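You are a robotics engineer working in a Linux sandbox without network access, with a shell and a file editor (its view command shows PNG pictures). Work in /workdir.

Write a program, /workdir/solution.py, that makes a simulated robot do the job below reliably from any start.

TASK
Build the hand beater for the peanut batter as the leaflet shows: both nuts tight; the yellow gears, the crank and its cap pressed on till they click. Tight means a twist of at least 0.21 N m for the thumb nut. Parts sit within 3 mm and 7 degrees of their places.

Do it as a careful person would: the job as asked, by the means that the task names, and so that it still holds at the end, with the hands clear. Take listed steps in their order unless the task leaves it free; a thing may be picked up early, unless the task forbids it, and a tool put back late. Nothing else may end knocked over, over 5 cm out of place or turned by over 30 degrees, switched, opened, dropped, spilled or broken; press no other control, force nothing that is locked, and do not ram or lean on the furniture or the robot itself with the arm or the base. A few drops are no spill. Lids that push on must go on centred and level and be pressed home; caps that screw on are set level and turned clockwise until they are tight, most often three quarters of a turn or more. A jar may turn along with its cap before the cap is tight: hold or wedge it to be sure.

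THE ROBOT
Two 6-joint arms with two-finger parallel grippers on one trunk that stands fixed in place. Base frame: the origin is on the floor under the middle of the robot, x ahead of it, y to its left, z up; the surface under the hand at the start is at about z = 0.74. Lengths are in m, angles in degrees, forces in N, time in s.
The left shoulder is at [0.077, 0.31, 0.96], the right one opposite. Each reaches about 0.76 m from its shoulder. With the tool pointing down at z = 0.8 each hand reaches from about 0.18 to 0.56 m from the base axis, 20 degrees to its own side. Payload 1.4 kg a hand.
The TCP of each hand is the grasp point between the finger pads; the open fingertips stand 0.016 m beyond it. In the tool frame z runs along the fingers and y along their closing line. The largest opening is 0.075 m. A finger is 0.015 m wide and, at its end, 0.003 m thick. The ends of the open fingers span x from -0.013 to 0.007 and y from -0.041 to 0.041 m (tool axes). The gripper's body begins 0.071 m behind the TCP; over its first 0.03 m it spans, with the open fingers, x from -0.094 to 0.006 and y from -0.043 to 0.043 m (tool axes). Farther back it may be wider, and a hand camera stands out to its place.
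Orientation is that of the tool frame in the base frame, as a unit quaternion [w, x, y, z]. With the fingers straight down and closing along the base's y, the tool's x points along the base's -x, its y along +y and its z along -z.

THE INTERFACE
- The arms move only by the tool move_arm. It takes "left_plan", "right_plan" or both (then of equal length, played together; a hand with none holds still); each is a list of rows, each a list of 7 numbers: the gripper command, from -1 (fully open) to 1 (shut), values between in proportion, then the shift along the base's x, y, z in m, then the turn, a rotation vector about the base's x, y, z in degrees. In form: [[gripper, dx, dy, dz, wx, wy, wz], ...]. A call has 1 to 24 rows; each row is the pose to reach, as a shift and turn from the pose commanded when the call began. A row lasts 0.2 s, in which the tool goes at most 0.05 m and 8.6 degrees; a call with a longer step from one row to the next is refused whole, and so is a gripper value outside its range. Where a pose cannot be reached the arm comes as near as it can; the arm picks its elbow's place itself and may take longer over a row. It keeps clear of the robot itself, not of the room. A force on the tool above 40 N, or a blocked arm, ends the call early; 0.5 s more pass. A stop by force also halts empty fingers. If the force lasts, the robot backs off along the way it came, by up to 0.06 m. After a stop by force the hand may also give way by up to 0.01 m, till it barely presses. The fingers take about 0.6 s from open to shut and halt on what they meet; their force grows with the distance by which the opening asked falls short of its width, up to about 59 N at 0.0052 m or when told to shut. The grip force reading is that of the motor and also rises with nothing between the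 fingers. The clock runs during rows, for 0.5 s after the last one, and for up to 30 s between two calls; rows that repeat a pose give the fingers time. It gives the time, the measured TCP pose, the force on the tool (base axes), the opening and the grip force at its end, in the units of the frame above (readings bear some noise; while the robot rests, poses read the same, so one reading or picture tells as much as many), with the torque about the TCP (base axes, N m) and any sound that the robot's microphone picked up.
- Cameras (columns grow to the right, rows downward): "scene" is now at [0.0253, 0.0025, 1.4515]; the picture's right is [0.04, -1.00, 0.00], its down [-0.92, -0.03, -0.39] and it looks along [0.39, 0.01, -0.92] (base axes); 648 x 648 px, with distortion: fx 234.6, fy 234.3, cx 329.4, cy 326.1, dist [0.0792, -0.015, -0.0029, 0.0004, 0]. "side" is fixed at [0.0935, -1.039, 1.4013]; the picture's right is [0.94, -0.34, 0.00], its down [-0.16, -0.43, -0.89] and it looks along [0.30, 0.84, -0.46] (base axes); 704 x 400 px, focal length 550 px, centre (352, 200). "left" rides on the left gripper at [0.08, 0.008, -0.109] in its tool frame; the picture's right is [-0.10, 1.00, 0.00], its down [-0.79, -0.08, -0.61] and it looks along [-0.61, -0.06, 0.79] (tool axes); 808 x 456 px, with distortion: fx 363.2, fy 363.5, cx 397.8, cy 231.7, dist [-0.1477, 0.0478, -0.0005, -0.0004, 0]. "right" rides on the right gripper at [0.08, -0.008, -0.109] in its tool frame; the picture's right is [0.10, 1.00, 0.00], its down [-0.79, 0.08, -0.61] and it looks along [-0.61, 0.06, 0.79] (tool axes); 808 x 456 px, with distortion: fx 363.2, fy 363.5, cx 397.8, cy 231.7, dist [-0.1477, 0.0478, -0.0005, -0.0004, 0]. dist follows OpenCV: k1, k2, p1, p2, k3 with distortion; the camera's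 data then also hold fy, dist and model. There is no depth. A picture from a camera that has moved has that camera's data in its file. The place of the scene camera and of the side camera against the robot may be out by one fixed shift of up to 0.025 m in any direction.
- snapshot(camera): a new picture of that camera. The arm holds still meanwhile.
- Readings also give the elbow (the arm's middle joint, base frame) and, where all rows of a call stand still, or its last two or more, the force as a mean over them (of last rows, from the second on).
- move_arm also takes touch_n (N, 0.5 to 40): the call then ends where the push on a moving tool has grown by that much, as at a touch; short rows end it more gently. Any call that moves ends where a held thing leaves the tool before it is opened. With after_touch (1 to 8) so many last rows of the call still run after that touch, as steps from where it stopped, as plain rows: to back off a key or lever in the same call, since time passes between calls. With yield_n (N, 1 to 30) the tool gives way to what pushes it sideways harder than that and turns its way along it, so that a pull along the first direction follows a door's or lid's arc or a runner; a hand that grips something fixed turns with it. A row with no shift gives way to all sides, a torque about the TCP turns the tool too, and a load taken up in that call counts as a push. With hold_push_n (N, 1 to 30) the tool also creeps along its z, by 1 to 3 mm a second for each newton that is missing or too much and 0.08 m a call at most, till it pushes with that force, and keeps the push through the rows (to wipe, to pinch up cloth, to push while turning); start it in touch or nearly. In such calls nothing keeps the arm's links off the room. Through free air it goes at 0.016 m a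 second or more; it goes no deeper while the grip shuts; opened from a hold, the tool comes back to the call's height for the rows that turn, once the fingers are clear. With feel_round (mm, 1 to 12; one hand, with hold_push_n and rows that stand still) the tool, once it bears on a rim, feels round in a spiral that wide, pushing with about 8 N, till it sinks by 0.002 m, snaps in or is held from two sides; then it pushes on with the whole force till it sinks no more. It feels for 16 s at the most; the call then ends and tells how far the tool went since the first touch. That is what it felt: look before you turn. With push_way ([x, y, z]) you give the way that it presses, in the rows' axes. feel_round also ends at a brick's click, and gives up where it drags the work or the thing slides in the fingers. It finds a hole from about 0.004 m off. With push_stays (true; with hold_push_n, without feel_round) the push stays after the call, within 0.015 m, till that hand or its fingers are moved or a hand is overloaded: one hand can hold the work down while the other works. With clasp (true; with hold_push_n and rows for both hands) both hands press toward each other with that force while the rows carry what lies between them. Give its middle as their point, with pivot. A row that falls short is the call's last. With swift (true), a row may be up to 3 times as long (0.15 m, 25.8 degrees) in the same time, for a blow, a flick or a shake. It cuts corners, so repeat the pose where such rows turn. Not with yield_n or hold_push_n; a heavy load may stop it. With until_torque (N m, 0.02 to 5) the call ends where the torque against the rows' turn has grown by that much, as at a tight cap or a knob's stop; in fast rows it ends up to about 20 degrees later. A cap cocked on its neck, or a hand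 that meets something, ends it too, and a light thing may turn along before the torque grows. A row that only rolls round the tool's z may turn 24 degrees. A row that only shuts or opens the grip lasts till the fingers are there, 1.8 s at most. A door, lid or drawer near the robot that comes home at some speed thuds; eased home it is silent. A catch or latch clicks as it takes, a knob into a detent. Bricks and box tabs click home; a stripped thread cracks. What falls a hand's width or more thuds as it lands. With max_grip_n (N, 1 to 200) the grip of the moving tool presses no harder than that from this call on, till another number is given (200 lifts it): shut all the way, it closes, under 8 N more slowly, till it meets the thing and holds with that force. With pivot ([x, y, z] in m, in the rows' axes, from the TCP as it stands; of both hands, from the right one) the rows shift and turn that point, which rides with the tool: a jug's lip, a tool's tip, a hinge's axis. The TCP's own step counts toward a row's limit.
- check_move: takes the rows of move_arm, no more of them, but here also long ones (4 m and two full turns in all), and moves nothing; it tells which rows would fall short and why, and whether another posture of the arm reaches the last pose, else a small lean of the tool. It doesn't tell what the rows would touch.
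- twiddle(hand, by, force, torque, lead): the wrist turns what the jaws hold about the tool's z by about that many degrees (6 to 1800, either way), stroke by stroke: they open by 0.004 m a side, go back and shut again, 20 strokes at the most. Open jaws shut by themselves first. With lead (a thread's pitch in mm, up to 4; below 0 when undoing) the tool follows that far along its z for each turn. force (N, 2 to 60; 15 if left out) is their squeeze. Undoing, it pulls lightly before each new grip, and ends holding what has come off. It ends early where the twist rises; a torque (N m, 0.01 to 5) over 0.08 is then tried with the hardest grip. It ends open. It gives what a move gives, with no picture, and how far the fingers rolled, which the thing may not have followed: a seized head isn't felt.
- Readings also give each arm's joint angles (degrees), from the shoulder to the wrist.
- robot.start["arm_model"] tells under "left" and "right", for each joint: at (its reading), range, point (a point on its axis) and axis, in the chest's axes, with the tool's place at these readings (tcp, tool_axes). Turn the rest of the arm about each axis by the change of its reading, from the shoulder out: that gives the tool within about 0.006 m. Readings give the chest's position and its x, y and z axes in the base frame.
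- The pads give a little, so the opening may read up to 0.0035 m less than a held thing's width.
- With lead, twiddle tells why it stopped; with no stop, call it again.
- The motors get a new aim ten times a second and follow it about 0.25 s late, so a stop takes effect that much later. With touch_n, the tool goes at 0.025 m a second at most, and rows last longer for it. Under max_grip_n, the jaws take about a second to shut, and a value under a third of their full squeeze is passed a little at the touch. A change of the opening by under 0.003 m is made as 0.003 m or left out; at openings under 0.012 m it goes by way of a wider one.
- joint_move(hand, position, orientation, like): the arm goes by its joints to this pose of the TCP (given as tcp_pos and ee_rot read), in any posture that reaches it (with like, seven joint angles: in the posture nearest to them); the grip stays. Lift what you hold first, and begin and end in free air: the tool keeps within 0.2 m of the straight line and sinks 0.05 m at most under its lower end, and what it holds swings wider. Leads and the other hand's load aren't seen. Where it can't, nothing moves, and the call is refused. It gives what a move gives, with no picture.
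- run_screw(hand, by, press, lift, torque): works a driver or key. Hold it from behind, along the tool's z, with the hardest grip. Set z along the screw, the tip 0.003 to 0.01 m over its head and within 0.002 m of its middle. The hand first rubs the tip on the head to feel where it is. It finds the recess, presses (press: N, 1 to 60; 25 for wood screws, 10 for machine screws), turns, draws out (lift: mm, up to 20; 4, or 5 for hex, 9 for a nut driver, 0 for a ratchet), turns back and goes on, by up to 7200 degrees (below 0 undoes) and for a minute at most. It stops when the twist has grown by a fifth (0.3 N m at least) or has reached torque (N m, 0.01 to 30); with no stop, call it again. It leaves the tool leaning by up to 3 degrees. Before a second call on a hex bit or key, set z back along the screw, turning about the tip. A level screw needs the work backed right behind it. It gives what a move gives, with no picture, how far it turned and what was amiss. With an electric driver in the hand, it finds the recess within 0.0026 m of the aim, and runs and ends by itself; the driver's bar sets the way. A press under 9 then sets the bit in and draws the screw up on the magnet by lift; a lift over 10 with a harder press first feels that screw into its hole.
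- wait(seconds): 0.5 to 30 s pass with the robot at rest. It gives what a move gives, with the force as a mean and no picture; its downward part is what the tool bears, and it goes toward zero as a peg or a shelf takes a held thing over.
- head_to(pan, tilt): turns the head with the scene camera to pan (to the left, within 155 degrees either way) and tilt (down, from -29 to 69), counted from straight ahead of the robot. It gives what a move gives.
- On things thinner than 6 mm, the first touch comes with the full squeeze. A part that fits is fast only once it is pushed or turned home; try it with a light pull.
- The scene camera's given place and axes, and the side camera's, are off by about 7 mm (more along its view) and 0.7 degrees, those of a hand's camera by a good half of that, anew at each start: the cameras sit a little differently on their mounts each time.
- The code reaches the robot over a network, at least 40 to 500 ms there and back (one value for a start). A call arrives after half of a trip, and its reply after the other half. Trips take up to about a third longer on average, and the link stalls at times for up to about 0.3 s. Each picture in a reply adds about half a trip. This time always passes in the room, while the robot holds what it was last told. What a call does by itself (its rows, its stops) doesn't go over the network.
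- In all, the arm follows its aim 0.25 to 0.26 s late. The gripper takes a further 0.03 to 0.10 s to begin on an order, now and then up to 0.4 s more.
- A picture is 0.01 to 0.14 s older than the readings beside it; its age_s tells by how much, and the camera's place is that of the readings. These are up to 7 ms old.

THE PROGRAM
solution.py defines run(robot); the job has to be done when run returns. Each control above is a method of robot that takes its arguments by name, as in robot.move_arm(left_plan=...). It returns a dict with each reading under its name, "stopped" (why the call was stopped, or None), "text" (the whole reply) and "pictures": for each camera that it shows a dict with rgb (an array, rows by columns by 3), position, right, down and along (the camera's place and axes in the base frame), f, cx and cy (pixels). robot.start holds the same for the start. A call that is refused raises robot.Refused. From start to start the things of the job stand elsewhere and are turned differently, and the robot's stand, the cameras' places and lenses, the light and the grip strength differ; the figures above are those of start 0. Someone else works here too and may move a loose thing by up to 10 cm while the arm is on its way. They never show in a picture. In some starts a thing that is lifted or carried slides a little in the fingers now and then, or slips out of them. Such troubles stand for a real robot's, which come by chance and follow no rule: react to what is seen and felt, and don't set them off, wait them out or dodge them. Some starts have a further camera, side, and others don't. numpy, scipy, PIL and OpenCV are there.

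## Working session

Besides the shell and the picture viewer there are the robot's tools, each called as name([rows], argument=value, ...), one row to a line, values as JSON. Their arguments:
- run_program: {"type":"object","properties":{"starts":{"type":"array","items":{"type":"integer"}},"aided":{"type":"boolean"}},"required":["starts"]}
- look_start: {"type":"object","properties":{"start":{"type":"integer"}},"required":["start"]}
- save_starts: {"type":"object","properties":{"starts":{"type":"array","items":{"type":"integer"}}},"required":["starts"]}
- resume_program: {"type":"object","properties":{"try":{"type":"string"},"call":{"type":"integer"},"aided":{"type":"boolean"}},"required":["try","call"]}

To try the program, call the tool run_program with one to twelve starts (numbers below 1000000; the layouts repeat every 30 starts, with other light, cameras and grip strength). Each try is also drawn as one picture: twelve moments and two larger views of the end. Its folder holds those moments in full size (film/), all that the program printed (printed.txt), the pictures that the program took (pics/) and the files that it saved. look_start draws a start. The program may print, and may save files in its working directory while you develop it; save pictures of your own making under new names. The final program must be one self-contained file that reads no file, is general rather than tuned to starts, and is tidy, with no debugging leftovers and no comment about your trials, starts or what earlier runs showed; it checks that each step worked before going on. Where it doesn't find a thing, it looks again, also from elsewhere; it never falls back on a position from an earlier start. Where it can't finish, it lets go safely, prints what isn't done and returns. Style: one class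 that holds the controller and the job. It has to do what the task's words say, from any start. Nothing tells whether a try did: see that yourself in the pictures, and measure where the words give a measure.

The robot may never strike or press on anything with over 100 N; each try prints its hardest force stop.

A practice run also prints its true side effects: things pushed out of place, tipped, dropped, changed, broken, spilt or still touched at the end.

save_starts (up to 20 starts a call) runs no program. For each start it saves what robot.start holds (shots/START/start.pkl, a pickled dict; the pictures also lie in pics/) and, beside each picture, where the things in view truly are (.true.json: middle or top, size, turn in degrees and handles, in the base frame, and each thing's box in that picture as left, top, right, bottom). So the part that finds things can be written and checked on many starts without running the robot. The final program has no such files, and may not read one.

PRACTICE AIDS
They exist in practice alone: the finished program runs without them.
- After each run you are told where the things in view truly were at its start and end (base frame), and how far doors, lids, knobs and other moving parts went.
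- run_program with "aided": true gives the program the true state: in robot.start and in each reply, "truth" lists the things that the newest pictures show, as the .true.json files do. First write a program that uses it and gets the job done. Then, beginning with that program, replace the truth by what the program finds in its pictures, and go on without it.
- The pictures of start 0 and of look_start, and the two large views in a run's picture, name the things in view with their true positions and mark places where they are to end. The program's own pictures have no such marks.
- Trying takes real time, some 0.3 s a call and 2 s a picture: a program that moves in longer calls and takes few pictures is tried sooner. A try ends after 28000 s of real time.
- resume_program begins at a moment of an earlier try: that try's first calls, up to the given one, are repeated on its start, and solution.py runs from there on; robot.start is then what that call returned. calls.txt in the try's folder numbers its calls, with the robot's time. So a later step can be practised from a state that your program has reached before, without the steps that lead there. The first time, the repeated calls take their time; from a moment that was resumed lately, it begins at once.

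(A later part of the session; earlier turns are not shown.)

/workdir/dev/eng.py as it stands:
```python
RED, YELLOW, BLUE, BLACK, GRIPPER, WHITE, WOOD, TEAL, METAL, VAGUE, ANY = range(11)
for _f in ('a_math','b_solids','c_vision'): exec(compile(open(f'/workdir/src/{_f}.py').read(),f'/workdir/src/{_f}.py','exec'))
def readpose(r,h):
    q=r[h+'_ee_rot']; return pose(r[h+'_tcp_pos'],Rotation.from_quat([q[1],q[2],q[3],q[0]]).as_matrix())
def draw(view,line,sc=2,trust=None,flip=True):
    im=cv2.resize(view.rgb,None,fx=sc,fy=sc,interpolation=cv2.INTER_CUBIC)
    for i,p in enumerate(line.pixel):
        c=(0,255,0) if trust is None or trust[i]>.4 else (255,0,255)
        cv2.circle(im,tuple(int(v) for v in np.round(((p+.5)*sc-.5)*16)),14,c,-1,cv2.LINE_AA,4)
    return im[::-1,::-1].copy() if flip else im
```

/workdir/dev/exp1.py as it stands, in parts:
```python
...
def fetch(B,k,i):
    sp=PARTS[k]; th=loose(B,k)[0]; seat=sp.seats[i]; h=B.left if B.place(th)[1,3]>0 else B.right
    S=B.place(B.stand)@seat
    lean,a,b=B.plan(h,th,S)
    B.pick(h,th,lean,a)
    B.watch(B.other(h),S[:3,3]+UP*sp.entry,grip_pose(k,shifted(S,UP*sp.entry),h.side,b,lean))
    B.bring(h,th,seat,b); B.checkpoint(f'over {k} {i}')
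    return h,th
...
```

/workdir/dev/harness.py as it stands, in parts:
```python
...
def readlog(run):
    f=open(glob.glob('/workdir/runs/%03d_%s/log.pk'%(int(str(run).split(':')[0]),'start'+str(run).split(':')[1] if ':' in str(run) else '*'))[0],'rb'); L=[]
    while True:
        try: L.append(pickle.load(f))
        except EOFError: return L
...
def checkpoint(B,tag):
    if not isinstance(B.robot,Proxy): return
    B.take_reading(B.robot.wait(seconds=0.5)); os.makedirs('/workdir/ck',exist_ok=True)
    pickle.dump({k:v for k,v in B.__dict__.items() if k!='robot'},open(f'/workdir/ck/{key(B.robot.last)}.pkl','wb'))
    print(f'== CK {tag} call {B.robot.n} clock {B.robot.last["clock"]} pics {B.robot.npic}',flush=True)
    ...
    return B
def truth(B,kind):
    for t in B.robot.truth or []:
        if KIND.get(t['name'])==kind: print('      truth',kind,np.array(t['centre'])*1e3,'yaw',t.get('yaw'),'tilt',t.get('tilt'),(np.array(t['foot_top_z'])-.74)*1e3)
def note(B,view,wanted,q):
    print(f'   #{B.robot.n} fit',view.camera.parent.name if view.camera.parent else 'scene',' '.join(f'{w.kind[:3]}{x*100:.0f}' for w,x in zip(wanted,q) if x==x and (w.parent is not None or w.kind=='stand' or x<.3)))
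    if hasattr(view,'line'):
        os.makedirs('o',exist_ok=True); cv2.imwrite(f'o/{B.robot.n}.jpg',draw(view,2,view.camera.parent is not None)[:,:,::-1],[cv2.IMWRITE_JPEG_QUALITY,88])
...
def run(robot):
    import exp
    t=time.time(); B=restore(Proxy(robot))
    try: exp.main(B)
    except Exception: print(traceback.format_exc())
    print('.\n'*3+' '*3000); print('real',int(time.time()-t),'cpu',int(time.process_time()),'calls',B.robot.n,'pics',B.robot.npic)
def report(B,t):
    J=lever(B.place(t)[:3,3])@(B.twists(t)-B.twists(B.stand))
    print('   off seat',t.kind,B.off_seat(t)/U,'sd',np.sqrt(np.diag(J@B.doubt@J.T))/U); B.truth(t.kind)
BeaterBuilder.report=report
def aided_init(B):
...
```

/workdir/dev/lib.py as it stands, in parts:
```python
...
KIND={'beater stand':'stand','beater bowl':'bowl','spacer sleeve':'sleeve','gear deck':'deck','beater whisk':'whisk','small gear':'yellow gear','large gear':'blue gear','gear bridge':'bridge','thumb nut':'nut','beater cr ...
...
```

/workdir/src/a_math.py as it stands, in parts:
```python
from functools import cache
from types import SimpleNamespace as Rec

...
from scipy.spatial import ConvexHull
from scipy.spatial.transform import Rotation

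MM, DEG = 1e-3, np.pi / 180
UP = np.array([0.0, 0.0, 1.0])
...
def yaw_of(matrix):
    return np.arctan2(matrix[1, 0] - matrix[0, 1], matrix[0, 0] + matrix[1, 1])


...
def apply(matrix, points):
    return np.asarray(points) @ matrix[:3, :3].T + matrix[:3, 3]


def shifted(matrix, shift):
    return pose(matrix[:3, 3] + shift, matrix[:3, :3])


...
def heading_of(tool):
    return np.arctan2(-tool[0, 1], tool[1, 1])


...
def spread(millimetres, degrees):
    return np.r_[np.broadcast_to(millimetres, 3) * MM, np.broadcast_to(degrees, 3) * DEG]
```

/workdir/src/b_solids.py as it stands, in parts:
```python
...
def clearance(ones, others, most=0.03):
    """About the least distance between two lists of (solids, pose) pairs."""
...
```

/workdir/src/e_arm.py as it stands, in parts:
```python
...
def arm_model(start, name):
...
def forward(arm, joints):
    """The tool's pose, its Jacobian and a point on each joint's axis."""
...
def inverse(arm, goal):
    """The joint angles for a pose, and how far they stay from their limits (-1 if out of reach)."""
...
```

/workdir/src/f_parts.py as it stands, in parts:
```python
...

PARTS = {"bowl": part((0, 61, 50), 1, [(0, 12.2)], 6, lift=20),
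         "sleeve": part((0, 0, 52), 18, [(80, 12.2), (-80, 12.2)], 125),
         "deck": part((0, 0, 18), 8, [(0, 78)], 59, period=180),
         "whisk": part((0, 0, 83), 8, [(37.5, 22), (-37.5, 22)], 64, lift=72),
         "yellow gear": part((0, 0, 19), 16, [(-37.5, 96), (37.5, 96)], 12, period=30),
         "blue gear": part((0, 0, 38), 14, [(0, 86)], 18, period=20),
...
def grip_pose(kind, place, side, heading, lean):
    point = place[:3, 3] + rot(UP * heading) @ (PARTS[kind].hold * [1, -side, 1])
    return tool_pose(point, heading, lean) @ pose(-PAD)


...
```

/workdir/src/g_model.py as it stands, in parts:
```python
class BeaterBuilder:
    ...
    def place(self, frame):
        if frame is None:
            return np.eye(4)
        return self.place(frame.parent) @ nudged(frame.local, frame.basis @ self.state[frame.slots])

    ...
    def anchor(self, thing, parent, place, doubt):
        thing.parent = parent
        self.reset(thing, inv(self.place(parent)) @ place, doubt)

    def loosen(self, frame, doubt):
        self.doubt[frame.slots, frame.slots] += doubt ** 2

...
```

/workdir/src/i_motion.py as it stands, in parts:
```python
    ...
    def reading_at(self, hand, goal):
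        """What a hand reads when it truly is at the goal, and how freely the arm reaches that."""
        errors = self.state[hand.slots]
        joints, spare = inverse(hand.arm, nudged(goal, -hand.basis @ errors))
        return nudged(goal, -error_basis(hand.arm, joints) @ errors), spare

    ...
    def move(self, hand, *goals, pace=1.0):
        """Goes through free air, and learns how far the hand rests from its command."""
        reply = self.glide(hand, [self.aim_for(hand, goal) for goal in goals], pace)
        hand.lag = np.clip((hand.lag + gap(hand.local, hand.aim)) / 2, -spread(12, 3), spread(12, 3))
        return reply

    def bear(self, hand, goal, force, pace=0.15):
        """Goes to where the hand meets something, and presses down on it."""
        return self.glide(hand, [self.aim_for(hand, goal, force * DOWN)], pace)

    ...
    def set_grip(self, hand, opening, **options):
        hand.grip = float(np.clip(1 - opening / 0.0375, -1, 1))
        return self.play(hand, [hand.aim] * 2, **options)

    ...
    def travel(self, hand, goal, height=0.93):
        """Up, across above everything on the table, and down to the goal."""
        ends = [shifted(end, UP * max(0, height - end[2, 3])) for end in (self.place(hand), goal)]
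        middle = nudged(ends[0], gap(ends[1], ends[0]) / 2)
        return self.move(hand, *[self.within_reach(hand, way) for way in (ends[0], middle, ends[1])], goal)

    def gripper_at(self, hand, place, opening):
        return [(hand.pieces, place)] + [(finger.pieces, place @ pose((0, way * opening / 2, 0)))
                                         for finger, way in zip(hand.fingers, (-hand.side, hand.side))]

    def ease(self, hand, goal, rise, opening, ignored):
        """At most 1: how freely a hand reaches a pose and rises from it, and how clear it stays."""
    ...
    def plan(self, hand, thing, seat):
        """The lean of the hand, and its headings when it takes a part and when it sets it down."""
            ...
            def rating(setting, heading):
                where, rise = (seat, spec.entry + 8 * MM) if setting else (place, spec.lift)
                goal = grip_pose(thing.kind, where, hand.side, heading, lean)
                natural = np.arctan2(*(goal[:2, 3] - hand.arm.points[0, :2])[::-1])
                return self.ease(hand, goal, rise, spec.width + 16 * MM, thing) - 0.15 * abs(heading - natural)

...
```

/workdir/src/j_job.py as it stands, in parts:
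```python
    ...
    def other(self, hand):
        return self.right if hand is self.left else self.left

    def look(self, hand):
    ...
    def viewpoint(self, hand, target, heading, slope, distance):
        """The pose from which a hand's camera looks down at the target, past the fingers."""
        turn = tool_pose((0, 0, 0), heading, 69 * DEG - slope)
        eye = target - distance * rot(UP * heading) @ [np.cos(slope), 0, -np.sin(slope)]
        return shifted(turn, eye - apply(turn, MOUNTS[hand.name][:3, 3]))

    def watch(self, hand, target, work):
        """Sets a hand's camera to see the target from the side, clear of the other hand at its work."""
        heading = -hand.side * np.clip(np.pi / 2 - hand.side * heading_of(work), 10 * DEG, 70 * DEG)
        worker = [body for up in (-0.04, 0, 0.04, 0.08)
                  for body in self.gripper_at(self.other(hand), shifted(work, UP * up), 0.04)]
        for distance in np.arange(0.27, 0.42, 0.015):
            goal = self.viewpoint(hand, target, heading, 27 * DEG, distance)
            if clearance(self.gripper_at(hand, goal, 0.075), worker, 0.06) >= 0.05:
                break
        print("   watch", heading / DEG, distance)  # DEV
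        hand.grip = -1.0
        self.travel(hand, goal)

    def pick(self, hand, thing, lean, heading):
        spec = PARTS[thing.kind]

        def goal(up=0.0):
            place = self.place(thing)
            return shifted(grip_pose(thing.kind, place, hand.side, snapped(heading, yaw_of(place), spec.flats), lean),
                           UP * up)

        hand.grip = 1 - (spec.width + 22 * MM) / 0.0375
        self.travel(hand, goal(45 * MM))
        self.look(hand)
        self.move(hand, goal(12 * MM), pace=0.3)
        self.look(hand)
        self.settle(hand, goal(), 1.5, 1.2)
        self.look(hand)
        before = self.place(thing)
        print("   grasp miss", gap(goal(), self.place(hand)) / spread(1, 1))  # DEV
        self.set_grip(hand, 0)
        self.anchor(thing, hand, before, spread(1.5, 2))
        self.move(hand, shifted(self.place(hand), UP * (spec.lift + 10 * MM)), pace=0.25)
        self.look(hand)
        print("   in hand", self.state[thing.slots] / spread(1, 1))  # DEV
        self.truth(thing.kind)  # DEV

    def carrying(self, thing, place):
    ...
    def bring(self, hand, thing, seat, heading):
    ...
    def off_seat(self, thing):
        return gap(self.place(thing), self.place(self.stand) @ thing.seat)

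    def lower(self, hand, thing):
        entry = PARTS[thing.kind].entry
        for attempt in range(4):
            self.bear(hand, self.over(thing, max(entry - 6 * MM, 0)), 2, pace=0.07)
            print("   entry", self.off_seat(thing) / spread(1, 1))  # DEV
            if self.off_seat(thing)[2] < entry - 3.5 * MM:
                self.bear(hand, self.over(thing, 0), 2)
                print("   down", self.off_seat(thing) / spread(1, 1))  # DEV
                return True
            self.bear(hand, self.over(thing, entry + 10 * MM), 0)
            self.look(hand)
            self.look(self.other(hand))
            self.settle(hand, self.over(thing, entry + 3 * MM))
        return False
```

```bash
cd /workdir; grep -v -E '^ +#[0-9]+ (fit|[lr] .*\]  $)' runs/011_start0/printed.txt | cut -c1-250 | sed 's/  */ /g'
```

```text
['stand', 'bowl', 'deck', 'sleeve', 'whisk', 'sleeve', 'whisk', 'blue gear', 'bridge', 'yellow gear', 'nut', 'yellow gear', 'nut', 'crank', 'cap', 'tray', 'tray', 'rack']
 plan bowl left 1.97 [ 25. -0. -45.]
 grasp miss [ 0.73 0.58 0.4 0.13 -0.06 0.25]
 in hand [-1.11 -4.96 2.53 3.48 -0.74 -2.69]
 truth bowl [408. 318. 797.] yaw -88.0 tilt 4 [21. 92.]
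 watch 45.0 0.3900000000000001
 off seat bowl [-0.62 3.04 16.39 0.16 -0.64 -0.33] sd [0.23 0.21 0.24 0.13 0.13 0.75]
 truth bowl [507. 22. 798.] yaw -133.0 tilt 0 [27. 88.]
 off seat bowl [-0.44 1.22 13.34 0.16 0.32 -0.19] sd [0.22 0.2 0.21 0.13 0.13 0.7 ]
 truth bowl [508. 20. 795.] yaw -133.0 tilt 1 [24. 86.]
== CK over bowl 0 call 28 clock 39.3 pics 11
 off seat bowl [-0.87 1.62 6.72 -0.44 1.37 -0.37] sd [0.23 0.21 0.21 0.13 0.13 0.75]
 truth bowl [507. 20. 790.] yaw -132.0 tilt 0 [19. 80.]
 entry [-4.26 1.46 -0.37 0.42 0.92 -0.12]
 down [-4.21 1.39 -0.37 0.42 0.93 -0.13]
 off seat bowl [-4.29 2.35 -0.09 0.33 0.67 -0.11] sd [0.23 0.21 0.2 0.13 0.13 0.76]
 truth bowl [504. 21. 783.] yaw -132.0 tilt 1 [11. 75.]
 off seat bowl [-1.59 1.17 -0.79 -0.52 0.47 0.45] sd [0.25 0.23 0.21 0.13 0.12 1.11]
 truth bowl [505. 20. 782.] yaw -132.0 tilt 0 [12. 72.]
 truth stand [506. 18. 808.] yaw -82.0 tilt 0 [ 0. 137.]
== CK done bowl call 39 clock 52.0 pics 17
 plan sleeve left 1.51 [ 35. -15.01 -60. ]
 grasp miss [ 0.52 -0.2 0.62 0.12 0.17 -0.03]
 in hand [-0.39 -0.28 0.39 -0.26 0.09 -0.37]
 truth sleeve [505. 215. 799.] yaw -89.0 tilt 1 [26. 92.]
 truth sleeve [448. 215. 781.] yaw -90.0 tilt 0 [ 8. 74.]
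 watch 30.000000000000004 0.31500000000000006
 off seat sleeve [ -1.71 0.95 138.58 -0.09 -0.17 0.34] sd [0.29 0.27 0.26 0.28 0.25 1.91]
 truth sleeve [514. -60. 924.] yaw -134.0 tilt 1 [151. 218.]
 truth sleeve [448. 215. 781.] yaw -90.0 tilt 0 [ 8. 74.]
 off seat sleeve [ -1.09 0.82 131.34 0.08 -0.04 -0.23] sd [0.27 0.25 0.24 0.27 0.25 1.91]
 truth sleeve [515. -60. 917.] yaw -135.0 tilt 1 [144. 210.]
 truth sleeve [448. 215. 781.] yaw -90.0 tilt 0 [ 8. 74.]
== CK over sleeve 0 call 59 clock 80.5 pics 25
 off seat sleeve [ -0.72 0.53 128.78 0.15 0.07 0.24] sd [0.31 0.31 0.23 0.28 0.26 2.06]
 truth sleeve [515. -60. 915.] yaw -135.0 tilt 1 [142. 208.]
 truth sleeve [448. 215. 781.] yaw -90.0 tilt 0 [ 8. 74.]
 entry [ -0.13 -0.04 106.63 0.67 0.59 0. ]
 down [-0.6 0.2 -2.03 0.27 0.2 -0.13]
 off seat sleeve [-0.53 0.55 -0.13 0.4 -0. -0.4 ] sd [0.52 0.45 0.24 0.46 0.45 2.28]
 truth sleeve [516. -61. 785.] yaw -135.0 tilt 1 [12. 78.]
 truth sleeve [448. 215. 781.] yaw -90.0 tilt 0 [ 8. 74.]
 off seat sleeve [ 0.07 0.32 -0.05 -0.1 -0.01 0.16] sd [0.61 0.54 0.31 0.53 0.6 3.78]
 truth sleeve [517. -60. 785.] yaw -135.0 tilt 0 [12. 78.]
 truth sleeve [448. 215. 781.] yaw -90.0 tilt 0 [ 8. 74.]
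 truth stand [506. 18. 808.] yaw -82.0 tilt 0 [ 0. 137.]
== CK done sleeve call 70 clock 98.3 pics 31
 plan sleeve left 1.73 [ 25. -15.01 -90. ]
 grasp miss [ 0.12 -0.85 -0.56 0.04 0.01 -0.01]
 in hand [-0.28 0.63 -0.26 0.24 -0.3 -0.37]
 truth sleeve [517. -60. 785.] yaw -135.0 tilt 0 [12. 78.]
 truth sleeve [446. 216. 798.] yaw -89.0 tilt 1 [25. 91.]
 watch 10.0 0.33000000000000007
 #81 l 15r d[52.1 -121.1 120.1 6.9 -2.0 -74.9] z971.5 F[-7 3 -3] T[-0.03 -0.06 0.03] o16.0/59 lag[0.0 0.0 0.0 0.0 0.0 0.0] {'left hand out of reach, approached as far as the arm can': 'row 14 (row 14: the arm would meet the other arm; short by 0.0
 off seat sleeve [ 2.48 8.32 150.45 -0.11 -0.9 3.94] sd [0.32 0.27 0.29 0.29 0.24 2. ]
 truth sleeve [517. -60. 785.] yaw -135.0 tilt 0 [12. 78.]
 truth sleeve [497. 106. 936.] yaw -157.0 tilt 1 [162. 229.]
 #84 l 6r d[-1.7 -7.8 -17.7 0.5 0.7 -4.0] z971.5 F[-3 1 0] T[0.00 -0.03 0.00] o16.0/60 lag[0.0 0.0 0.0 0.0 0.0 0.0] {'left hand out of reach, approached as far as the arm can': 'row 2 (row 2: the arm would meet the other arm; short by 0.006 m and 
 #85 l 6r d[-2.0 -8.1 -18.0 0.4 0.7 -4.0] z971.5 F[-3 2 -0] T[0.02 -0.03 0.02] o16.0/59 lag[0.0 0.0 0.0 0.0 0.0 0.0] {'left hand out of reach, approached as far as the arm can': 'row 1 (row 1: the arm would meet the other arm; short by 0.003 m and
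 #86 l 6r d[-2.1 -8.2 -18.1 0.4 0.7 -4.0] z971.4 F[-2 1 -1] T[0.03 -0.01 0.02] o16.0/59 lag[0.0 0.0 0.0 0.0 0.0 0.0] {'left hand out of reach, approached as far as the arm can': 'row 1 (row 1: the arm would meet the other arm; short by 0.003 m and
 #87 l 6r d[-2.1 -8.3 -18.1 0.4 0.8 -4.0] z971.4 F[-3 2 0] T[0.03 -0.01 0.03] o16.0/60 lag[0.0 0.0 0.0 0.0 0.0 0.0] {'left hand out of reach, approached as far as the arm can': 'row 1 (row 1: the arm would meet the other arm; short by 0.003 m and 
 #88 l 6r d[-2.2 -8.3 -18.1 0.4 0.8 -4.0] z971.4 F[-2 1 -1] T[0.03 -0.04 0.04] o16.0/59 lag[0.0 0.0 0.0 0.0 0.0 0.0] {'left hand out of reach, approached as far as the arm can': 'row 1 (row 1: the arm would meet the other arm; short by 0.004 m and
 off seat sleeve [ 2.53 8.44 150.3 -0.14 -0.95 4.44] sd [0.28 0.24 0.25 0.28 0.23 2.02]
 truth sleeve [517. -60. 785.] yaw -135.0 tilt 0 [12. 78.]
 truth sleeve [497. 106. 936.] yaw -157.0 tilt 1 [162. 229.]
 #91 l 7r d[-2.1 -8.5 -22.3 0.5 0.8 -4.5] z971.3 F[-3 1 -0] T[0.01 0.00 0.02] o16.0/59 lag[0.0 0.0 0.0 0.0 0.0 0.0] {'left hand out of reach, approached as far as the arm can': 'row 1 (row 1: the arm would meet the other arm; short by 0.003 m and 
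 #92 l 7r d[-2.1 -8.6 -22.2 0.5 0.8 -4.5] z971.3 F[-2 1 0] T[-0.02 -0.01 -0.01] o16.0/59 lag[0.0 0.0 0.0 0.0 0.0 0.0] {'left hand out of reach, approached as far as the arm can': 'row 1 (row 1: the arm would meet the other arm; short by 0.003 m an
 #93 l 7r d[-2.1 -8.6 -22.2 0.5 0.8 -4.5] z971.3 F[-2 0 -1] T[0.00 -0.03 0.03] o16.0/59 lag[0.0 0.0 0.0 0.0 0.0 0.0] {'left hand out of reach, approached as far as the arm can': 'row 1 (row 1: the arm would meet the other arm; short by 0.004 m and
 #94 l 7r d[-2.1 -8.6 -22.2 0.5 0.8 -4.5] z971.1 F[-3 2 -2] T[-0.01 -0.05 0.01] o16.0/59 lag[0.0 0.0 0.0 0.0 0.0 0.0] {'left hand out of reach, approached as far as the arm can': 'row 1 (row 1: the arm would meet the other arm; short by 0.003 m an
 #95 l 7r d[-1.5 -8.9 -22.0 0.3 0.7 -4.6] z971.1 F[-4 2 -2] T[0.01 -0.03 0.07] o16.0/59 lag[0.0 0.0 0.0 0.0 0.0 0.0] {'left hand out of reach, approached as far as the arm can': 'row 1 (row 1: the arm would meet the other arm; short by 0.003 m and
== CK over sleeve 1 call 96 clock 133.4 pics 39
 off seat sleeve [ 1.92 8.8 150.14 -0.19 -0.84 4.49] sd [0.33 0.27 0.26 0.31 0.26 2.17]
 truth sleeve [517. -60. 785.] yaw -135.0 tilt 0 [12. 78.]
 truth sleeve [496. 106. 935.] yaw -157.0 tilt 1 [162. 228.]
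 #99 l 17r d[-5.5 -6.3 -40.7 1.3 2.2 -4.5] z971.1 F[-4 1 -0] T[0.00 0.01 0.04] o16.0/59 lag[0.0 0.0 0.0 0.0 0.0 0.0] {'left hand out of reach, approached as far as the arm can': 'row 2 (row 2: the arm would meet the other arm; short by 0.004 m and
 entry [ 2.64 8.09 150.37 -0.28 -0.81 4.51]
 #100 l 4r d[-1.6 -8.8 -16.0 0.6 0.7 -4.5] z971.0 F[-3 1 1] T[-0.01 -0.02 0.01] o16.0/60 lag[0.0 0.0 0.0 0.0 0.0 0.0] {'left hand out of reach, approached as far as the arm can': 'row 1 (row 1: the arm would meet the other arm; short by 0.005 m an
 #103 l 8r d[-1.6 -9.0 -23.0 0.6 0.7 -4.5] z971.0 F[-3 1 -1] T[-0.02 0.00 0.02] o16.0/59 lag[0.0 0.0 0.0 0.0 0.0 0.0] {'left hand out of reach, approached as far as the arm can': 'row 1 (row 1: the arm would meet the other arm; short by 0.003 m an
 #104 l 8r d[-1.5 -8.9 -22.9 0.6 0.7 -4.5] z971.0 F[-4 2 -0] T[0.02 0.01 -0.01] o16.0/60 lag[0.0 0.0 0.0 0.0 0.0 0.0] {'left hand out of reach, approached as far as the arm can': 'row 1 (row 1: the arm would meet the other arm; short by 0.003 m an
 #105 l 8r d[-1.6 -8.9 -22.9 0.6 0.7 -4.5] z971.0 F[-3 1 -1] T[-0.02 -0.06 0.00] o16.0/58 lag[0.0 0.0 0.0 0.0 0.0 0.0] {'left hand out of reach, approached as far as the arm can': 'row 1 (row 1: the arm would meet the other arm; short by 0.004 m a
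 #106 l 8r d[-1.6 -8.9 -22.9 0.6 0.7 -4.5] z971.0 F[-3 1 -1] T[0.01 -0.05 0.02] o16.0/59 lag[0.0 0.0 0.0 0.0 0.0 0.0] {'left hand out of reach, approached as far as the arm can': 'row 1 (row 1: the arm would meet the other arm; short by 0.003 m an
 #107 l 8r d[-1.6 -8.9 -22.9 0.6 0.7 -4.5] z971.0 F[-3 1 -1] T[-0.03 -0.05 0.00] o16.0/59 lag[0.0 0.0 0.0 0.0 0.0 0.0] {'left hand out of reach, approached as far as the arm can': 'row 1 (row 1: the arm would meet the other arm; short by 0.003 m a
 #108 l 17r d[-5.5 -6.2 -40.6 1.5 2.3 -4.3] z971.0 F[-3 2 -1] T[0.01 -0.01 -0.01] o16.0/59 lag[0.0 0.0 0.0 0.0 0.0 0.0] {'left hand out of reach, approached as far as the arm can': 'row 2 (row 2: the arm would meet the other arm; short by 0.005 m 
 entry [ 2.71 8.15 150.28 -0.26 -0.84 4.48]
 #109 l 4r d[-1.6 -8.8 -16.0 0.6 0.7 -4.5] z971.0 F[-3 2 -1] T[-0.03 -0.01 0.04] o16.0/59 lag[0.0 0.0 0.0 0.0 0.0 0.0] {'left hand out of reach, approached as far as the arm can': 'row 1 (row 1: the arm would meet the other arm; short by 0.005 m a
 #112 l 8r d[-1.6 -9.0 -23.0 0.6 0.8 -5.0] z971.0 F[-4 1 -0] T[-0.02 -0.02 0.02] o16.0/60 lag[0.0 0.0 0.0 0.0 0.0 0.0] {'left hand out of reach, approached as far as the arm can': 'row 2 (row 2: the arm would meet the other arm; short by 0.006 m a
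 #113 l 8r d[-1.5 -8.8 -23.0 0.6 0.8 -5.0] z971.0 F[-3 2 -1] T[-0.02 -0.05 0.01] o16.0/60 lag[0.0 0.0 0.0 0.0 0.0 0.0] {'left hand out of reach, approached as far as the arm can': 'row 1 (row 1: the arm would meet the other arm; short by 0.003 m a
 #114 l 8r d[-1.5 -8.8 -23.0 0.6 0.8 -5.0] z971.0 F[-3 2 -1] T[-0.03 -0.05 0.03] o16.0/59 lag[0.0 0.0 0.0 0.0 0.0 0.0] {'left hand out of reach, approached as far as the arm can': 'row 1 (row 1: the arm would meet the other arm; short by 0.003 m a
 #115 l 8r d[-1.5 -8.9 -23.0 0.6 0.8 -4.9] z971.0 F[-3 2 -1] T[-0.03 -0.02 0.00] o16.0/59 lag[0.0 0.0 0.0 0.0 0.0 0.0] {'left hand out of reach, approached as far as the arm can': 'row 2 (row 2: the arm would meet the other arm; short by 0.005 m a
 #116 l 8r d[-1.5 -8.9 -23.0 0.6 0.8 -4.9] z971.0 F[-3 1 -0] T[0.00 -0.03 0.03] o16.0/59 lag[0.0 0.0 0.0 0.0 0.0 0.0] {'left hand out of reach, approached as far as the arm can': 'row 1 (row 1: the arm would meet the other arm; short by 0.004 m an
 #117 l 17r d[-5.4 -6.2 -40.7 1.5 2.3 -4.8] z971.0 F[-3 2 0] T[-0.01 0.00 0.03] o16.0/59 lag[0.0 0.0 0.0 0.0 0.0 0.0] {'left hand out of reach, approached as far as the arm can': 'row 2 (row 2: the arm would meet the other arm; short by 0.005 m an
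 entry [ 2.69 8.15 150.28 -0.24 -0.88 4.93]
 #118 l 5r d[-1.5 -8.8 -16.0 0.6 0.8 -4.9] z971.0 F[-3 1 -0] T[0.00 -0.03 0.03] o16.0/59 lag[0.0 0.0 0.0 0.0 0.0 0.0] {'left hand out of reach, approached as far as the arm can': 'row 1 (row 1: the arm would meet the other arm; short by 0.004 m an
 #121 l 8r d[-1.4 -9.1 -22.9 0.6 0.8 -5.0] z970.9 F[-3 2 -0] T[0.03 -0.02 0.02] o16.0/59 lag[0.0 0.0 0.0 0.0 0.0 0.0] {'left hand out of reach, approached as far as the arm can': 'row 2 (row 2: the arm would meet the other arm; short by 0.006 m an
 #122 l 8r d[-1.3 -9.0 -22.8 0.6 0.8 -4.9] z970.9 F[-2 2 -1] T[0.00 -0.03 0.03] o16.0/59 lag[0.0 0.0 0.0 0.0 0.0 0.0] {'left hand out of reach, approached as far as the arm can': 'row 1 (row 1: the arm would meet the other arm; short by 0.003 m an
 #123 l 8r d[-1.4 -9.0 -22.8 0.6 0.8 -4.9] z970.9 F[-3 1 0] T[0.03 -0.04 0.00] o16.0/59 lag[0.0 0.0 0.0 0.0 0.0 0.0] {'left hand out of reach, approached as far as the arm can': 'row 1 (row 1: the arm would meet the other arm; short by 0.004 m and
 #124 l 8r d[-1.4 -9.0 -22.8 0.6 0.8 -4.9] z970.9 F[-3 2 -0] T[0.02 -0.05 0.02] o16.0/59 lag[0.0 0.0 0.0 0.0 0.0 0.0] {'left hand out of reach, approached as far as the arm can': 'row 2 (row 2: the arm would meet the other arm; short by 0.005 m an
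 #125 l 8r d[-1.4 -9.0 -22.8 0.6 0.8 -4.9] z970.9 F[-3 2 0] T[0.02 -0.02 0.01] o16.0/59 lag[0.0 0.0 0.0 0.0 0.0 0.0] {'left hand out of reach, approached as far as the arm can': 'row 1 (row 1: the arm would meet the other arm; short by 0.003 m and
 #126 l 17r d[-5.3 -6.3 -40.5 1.5 2.3 -4.8] z970.9 F[-3 1 0] T[-0.01 -0.02 0.05] o16.0/59 lag[0.0 0.0 0.0 0.0 0.0 0.0] {'left hand out of reach, approached as far as the arm can': 'row 2 (row 2: the arm would meet the other arm; short by 0.005 m a
 entry [ 2.63 8.28 150.05 -0.21 -0.91 4.92]
 #127 l 5r d[-1.5 -8.9 -15.8 0.6 0.8 -4.9] z970.8 F[-3 0 0] T[-0.02 -0.04 0.02] o16.0/59 lag[0.0 0.0 0.0 0.0 0.0 0.0] {'left hand out of reach, approached as far as the arm can': 'row 1 (row 1: the arm would meet the other arm; short by 0.004 m an
 #130 l 7r d[-1.4 -9.1 -22.6 0.6 0.8 -5.0] z970.8 F[-2 2 -0] T[0.00 -0.07 0.02] o16.0/59 lag[0.0 0.0 0.0 0.0 0.0 0.0] {'left hand out of reach, approached as far as the arm can': 'row 1 (row 1: the arm would meet the other arm; short by 0.004 m an
 #131 l 7r d[-1.4 -9.0 -22.6 0.6 0.8 -4.9] z970.8 F[-3 1 -0] T[-0.01 -0.03 0.06] o16.0/59 lag[0.0 0.0 0.0 0.0 0.0 0.0] {'left hand out of reach, approached as far as the arm can': 'row 1 (row 1: the arm would meet the other arm; short by 0.004 m a
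 #132 l 7r d[-1.4 -9.0 -22.6 0.6 0.8 -4.9] z970.8 F[-3 2 -0] T[0.00 -0.07 0.02] o16.0/59 lag[0.0 0.0 0.0 0.0 0.0 0.0] {'left hand out of reach, approached as far as the arm can': 'row 2 (row 2: the arm would meet the other arm; short by 0.006 m an
 #133 l 7r d[-1.4 -9.0 -22.6 0.6 0.8 -4.9] z970.8 F[-2 2 -0] T[-0.04 -0.01 0.03] o16.0/59 lag[0.0 0.0 0.0 0.0 0.0 0.0] {'left hand out of reach, approached as far as the arm can': 'row 1 (row 1: the arm would meet the other arm; short by 0.004 m a
 #134 l 7r d[-1.4 -9.0 -22.6 0.6 0.8 -4.9] z970.8 F[-3 2 -0] T[-0.01 0.00 0.02] o16.0/58 lag[0.0 0.0 0.0 0.0 0.0 0.0] {'left hand out of reach, approached as far as the arm can': 'row 1 (row 1: the arm would meet the other arm; short by 0.004 m an
 off seat sleeve [ 2.04 8.99 149.61 -0.07 -0.99 5.41] sd [0.32 0.26 0.24 0.3 0.24 2.09]
 truth sleeve [517. -60. 785.] yaw -135.0 tilt 0 [12. 78.]
 truth sleeve [497. 106. 935.] yaw -156.0 tilt 1 [162. 228.]
.
.
.
 
real 231 cpu 18 calls 136 pics 51
```

```bash
cd /workdir; cat >> src/e_arm.py <<'E'


def skeleton(arm, tool):
    """Points along an arm, from the shoulder to the fingers and on to the camera."""
    knots = np.vstack([forward(arm, inverse(arm, tool)[0])[2][1:],
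                       apply(tool, [[-0.044, 0, -0.08], [-0.01, 0, -0.02], [0.06, 0, -0.12]])])
    return np.vstack(np.linspace(knots[:-1], knots[1:], 8))
E
python3 - <<'E'
s=open('dev/harness.py').read()
a=s.index("def truth("); b=s.index("def note(")
s=s[:a]+'''def f1(v,n=1): return '['+' '.join(f'{x:.{n}f}' for x in v)+']'
def truth(B,th):
    P=B.place(th); C=np.vstack([p.corners for p in th.pieces]); c=apply(P,(C.min(0)+C.max(0))/2)
    T=[t for t in B.robot.truth or [] if KIND.get(t['name'])==th.kind]
    if not T: return ''
    t=min(T,key=lambda t:norm(t['centre']-c))
    return f"true-est {f1((t['centre']-c)*1e3)} yaw {t.get('yaw')}/{yaw_of(P)/DEG:.0f} tilt {t.get('tilt')} z {f1((np.array(t['foot_top_z'])-.74)*1e3,0)} "+str({k:v for k,v in t.items() if k not in('name','centre','size','yaw','tilt','foot_top_z','box')} or '')
'''+s[b:]
a=s.index("def report("); b=s.index("BeaterBuilder.report")
s=s[:a]+'''def report(B,t,tag='off'):
    print(f'  >{B.robot.n}',tag,t.kind,f1(B.off_seat(t)/U if tag!='held' else B.state[t.slots]/U),B.truth(t) if B.robot.n!=B.robot.lastn else '')
'''+s[b:]
s=s.replace("""print('.\\n'*3+' '*3000); ""","")
s=s.replace("    t=time.time(); B=restore","    out=sys.stdout; sys.stdout=open('out.txt','w',buffering=1)\n    t=time.time(); B=restore")
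s=s.replace("    except Exception: print(traceback.format_exc())\n","    except Exception: print(traceback.format_exc()); print(traceback.format_exc()[-700:],file=out)\n    sys.stdout=out\n")
open('dev/harness.py','w').write(s)
s=open('src/j_job.py').read()
s=s.replace('''        print("   in hand", self.state[thing.slots] / spread(1, 1))  # DEV
        self.truth(thing.kind)  # DEV
''','''        self.report(thing, "held")  # DEV
''').replace('''        print("   grasp miss", gap(goal(), self.place(hand)) / spread(1, 1))  # DEV\n''','')
s=s.replace('print("   entry", self.off_seat(thing) / spread(1, 1))','self.report(thing, "entry")').replace('print("   down", self.off_seat(thing) / spread(1, 1))','self.report(thing, "down")')
open('src/j_job.py','w').write(s)
E
cat > show <<'E'
#!/bin/bash
# show RUN [grep -v pattern]
grep -v -E '^ +#[0-9]+ (fit|[lr] .*\]  $)' /workdir/runs/$1*/out.txt -h | sed 's/  */ /g; s/hand out of reach, approached as far as the arm can//' | cut -c1-${2:-200}
E
chmod +x show; cd dev; python3 - <<'E'
from harness import *
from eng import readpose
from scipy.spatial.distance import cdist
for run in('6','11'):
    L=readlog(run); r=[x[2] for x in L if 'clock' in x[2]][-1]
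    A=[skeleton(arm_model(L[0][2],h),readpose(r,h)) for h in('left','right')]
    d=cdist(*A); i,j=np.unravel_index(d.argmin(),d.shape); print(d.min(),divmod(i,7),divmod(j,7),A[0][i],A[1][j])
E
```

```text
0.08113267098925017 (np.int64(0), np.int64(6)) (np.int64(0), np.int64(5)) [ 0.45 -0.01  0.99] [ 0.41 -0.07  0.95]
0.11395401889932072 (np.int64(3), np.int64(1)) (np.int64(0), np.int64(3)) [0.32 0.2  1.19] [0.27 0.09 1.18]
```

```bash
cd /workdir; python3 - <<'E'
s=open('src/j_job.py').read()
a=s.index("    def watch"); b=s.index("    def pick")
s=s[:a]+'''    def watch(self, hand, target, work):
        """Sets a hand's camera to see the target from the side, clear of the other arm at its work."""
        worker, works = self.other(hand), [shifted(work, UP * up) for up in (-0.04, 0, 0.04)]
        gripper = [body for place in works for body in self.gripper_at(worker, place, 0.04)]
        bones = np.vstack([skeleton(worker.arm, place) for place in works])
        square = heading_of(work) - hand.side * np.pi / 2
        choices = product(-hand.side * np.radians(np.arange(0, 76, 15)), np.arange(0.27, 0.46, 0.02))
        for heading, distance in sorted(choices, key=lambda pair: pair[1] + 0.15 * (pair[0] - square) ** 2):
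            goal = self.viewpoint(hand, target, heading, 27 * DEG, distance)
            if (cdist(bones, skeleton(hand.arm, goal)).min() > 0.14 and self.reading_at(hand, goal)[1] > 0.05
                    and clearance(self.gripper_at(hand, goal, 0.075), gripper, 0.06) > 0.05):
                break
        print("   watch", round(heading / DEG), round(distance, 2))  # DEV
        hand.grip = -1.0
        self.travel(hand, goal)

'''+s[b:]
open('src/j_job.py','w').write(s)
s=open('src/a_math.py').read()
s=s.replace("from types","from itertools import product\nfrom types").replace("from scipy.spatial.transform","from scipy.spatial.distance import cdist\nfrom scipy.spatial.transform")
open('src/a_math.py','w').write(s)
s=open('src/f_parts.py').read()
s=s.replace("(0, 61, 50), 1,","(0, 59, 50), 4,").replace("(0, 0, 52)","(0, 0, 57)")
open('src/f_parts.py','w').write(s)
s=open('src/i_motion.py').read()
s=s.replace("                return self.ease(hand, goal, rise, spec.width + 16 * MM, thing) - 0.15 * abs(heading - natural)","""                opening = spec.width + (8 if setting else 18) * MM
                return self.ease(hand, goal, rise, opening, thing) - 0.5 * (heading - natural) ** 2""")
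open('src/i_motion.py','w').write(s)
E
cat > dev/steps.py <<'E'
from harness import *
def loose(B,k): return [t for t in B.things if t.kind==k and t.parent is None]
def fetch(B,k,i):
    sp=PARTS[k]; th=loose(B,k)[0]; seat=sp.seats[i]; h=B.left if B.place(th)[1,3]>0 else B.right
    S=B.place(B.stand)@seat
    lean,a,b=B.plan(h,th,S)
    B.pick(h,th,lean,a)
    B.watch(B.other(h),S[:3,3]+UP*sp.entry,grip_pose(k,shifted(S,UP*sp.entry),h.side,b,lean))
    B.bring(h,th,seat,b); B.checkpoint(f'over {k} {i}')
    return h,th
def both(B,h,th,tag='seen'):
    B.loosen(th,spread(.5,1)); B.loosen(B.stand,spread([.5,.5,0],[0,0,.2])); B.look(h); B.look(B.other(h)); B.report(th,tag)
def release(B,h,th):
    P=B.place(th); B.bear(h,B.place(h),0)
    B.set_grip(h,PARTS[th.kind].width+10*MM); B.anchor(th,B.stand,P,spread(1,[1,1,4]))
    B.move(h,shifted(B.place(h),UP*.04),pace=.3); both(B,h,th,'free'); print('   stand',B.truth(B.stand)); B.checkpoint('done '+th.kind)
def held(B):
    th=[t for t in B.things if t.parent in B.hands][0]; return th.parent,th
def count(B,k): return sum(t.kind==k and t.parent is B.stand for t in B.things)
E
cat > dev/exp.py <<'E'
from steps import *
def main(B):
    for k in('sleeve','deck','whisk','yellow gear'):
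        for i in range(count(B,k),len(PARTS[k].seats)):
            h,th=fetch(B,k,i)
            B.lower(h,th); both(B,h,th)
            if B.off_seat(th)[2]>4*MM or k=='yellow gear': return B.checkpoint('stuck')
            release(B,h,th)
E
```

```text
(no output)
```

resume_program(try="011_start0", call=70, aided=true)

```text
start 0: the program crashed; ended at 98 s after 0 calls; force stops 0; side effects: none; picture: runs/012_start0/film.png
truly, at the start (base frame, m): beater stand middle [0.506, 0.018, 0.808], turned -82.0 degrees; beater bowl middle [0.412, 0.319, 0.778], turned -89.0 degrees; gear deck middle [0.608, -0.248, 0.771], turned -91.0 degrees; spacer sleeve middle [0.508, 0.215, 0.781], turned -89.0 degrees; beater whisk middle [0.598, 0.281, 0.795], turned -89.0 degrees; spacer sleeve middle [0.448, 0.215, 0.781], turned -89.0 degrees; beater whisk middle [0.598, 0.216, 0.795], turned -89.0 degrees; large gear middle [0.465, -0.182, 0.778], turned -91.0 degrees; gear bridge middle [0.533, -0.247, 0.767], turned -91.0 degrees; small gear middle [0.391, -0.171, 0.758], turned -91.0 degrees; thumb nut middle [0.389, -0.311, 0.755], turned -91.0 degrees; small gear middle [0.39, -0.241, 0.758], turned -91.0 degrees; thumb nut middle [0.388, -0.371, 0.755], turned -91.0 degrees; beater crank middle [0.464, -0.29, 0.767], turned -91.0 degrees; hub cap middle [0.463, -0.372, 0.755], turned -91.0 degrees; gear tray middle [0.499, -0.267, 0.749], turned -91.0 degrees
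truly, at the end (base frame, m): beater stand middle [0.506, 0.018, 0.808], turned -82.0 degrees; beater bowl middle [0.504, 0.02, 0.782], turned -132.0 degrees; gear deck middle [0.608, -0.248, 0.771], turned -91.0 degrees; spacer sleeve middle [0.517, -0.06, 0.785], turned -135.0 degrees; beater whisk middle [0.597, 0.281, 0.795], turned -90.0 degrees; spacer sleeve middle [0.448, 0.215, 0.781], turned -90.0 degrees; beater whisk middle [0.598, 0.216, 0.795], turned -90.0 degrees; large gear middle [0.465, -0.182, 0.778], turned -91.0 degrees; gear bridge middle [0.533, -0.247, 0.767], turned -91.0 degrees; small gear middle [0.391, -0.171, 0.758], turned -91.0 degrees; thumb nut middle [0.389, -0.311, 0.755], turned -91.0 degrees; small gear middle [0.39, -0.241, 0.758], turned -91.0 degrees; thumb nut middle [0.388, -0.371, 0.755], turned -91.0 degrees; beater crank middle [0.464, -0.29, 0.767], turned -91.0 degrees; hub cap middle [0.463, -0.372, 0.755], turned -91.0 degrees; gear tray middle [0.499, -0.267, 0.749], turned -91.0 degrees
Traceback (most recent call last):
  File "/workdir/dev/harness.py", line 60, in run
    t=time.time(); B=restore(Proxy(robot))
                     ~~~~~~~^^^^^^^^^^^^^^
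  File "/workdir/dev/harness.py", line 40, in restore
    B=BeaterBuilder.__new__(BeaterBuilder); B.__dict__=pickle.load(open(f'/workdir/ck/{key(robot.start)}.pkl','rb')); B.robot=robot
                                                                   ~~~~^^^^^^^^^^^^^^^^^^^^^^^^^^^^^^^^^^^^^^^^^^^^
FileNotFoundError: [Errno 2] No such file or directory: '/workdir/ck/57cad6ab15a5.pkl'
```

```bash
cd /workdir; ./show 012; head -2 runs/012*/calls.txt;  tail -1 runs/012*/calls.txt
```

```text
1 2.6 s move_arm
2 5.0 s move_arm
70 98.3 s wait
```

```bash
cd /workdir; ls; wc -l src/*.py dev/*.py; cat solution.py; cat show
```

```text
__pycache__
ck
dev
lay.py
pics
runs
shots
show
solution.py
src
start0
v
   88 src/a_math.py
  111 src/b_solids.py
  132 src/c_vision.py
   58 src/d_shapes.py
   71 src/e_arm.py
   33 src/f_parts.py
  149 src/g_model.py
  105 src/i_motion.py
   97 src/j_job.py
   45 dev/ba.py
   31 dev/base.py
   13 dev/col.py
   10 dev/eng.py
   13 dev/err.py
   20 dev/err2.py
    8 dev/exp.py
   23 dev/exp1.py
   62 dev/fing.py
   79 dev/harness.py
   41 dev/kin.py
   23 dev/lib.py
    3 dev/mo.py
   19 dev/mont.py
   13 dev/reach.py
   52 dev/scn.py
   33 dev/shapes.py
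   19 dev/steps.py
   16 dev/t1.py
   13 dev/t2.py
   12 dev/t3.py
   12 dev/t4.py
   18 dev/t5.py
   12 dev/t6.py
   14 dev/t7.py
 1448 total
import sys; sys.path.insert(0,'/workdir/dev')
from harness import run
#!/bin/bash
# show RUN [grep -v pattern]
grep -v -E '^ +#[0-9]+ (fit|[lr] .*\]  $)' /workdir/runs/$1*/out.txt -h | sed 's/  */ /g; s/hand out of reach, approached as far as the arm can//' | cut -c1-${2:-200}
```

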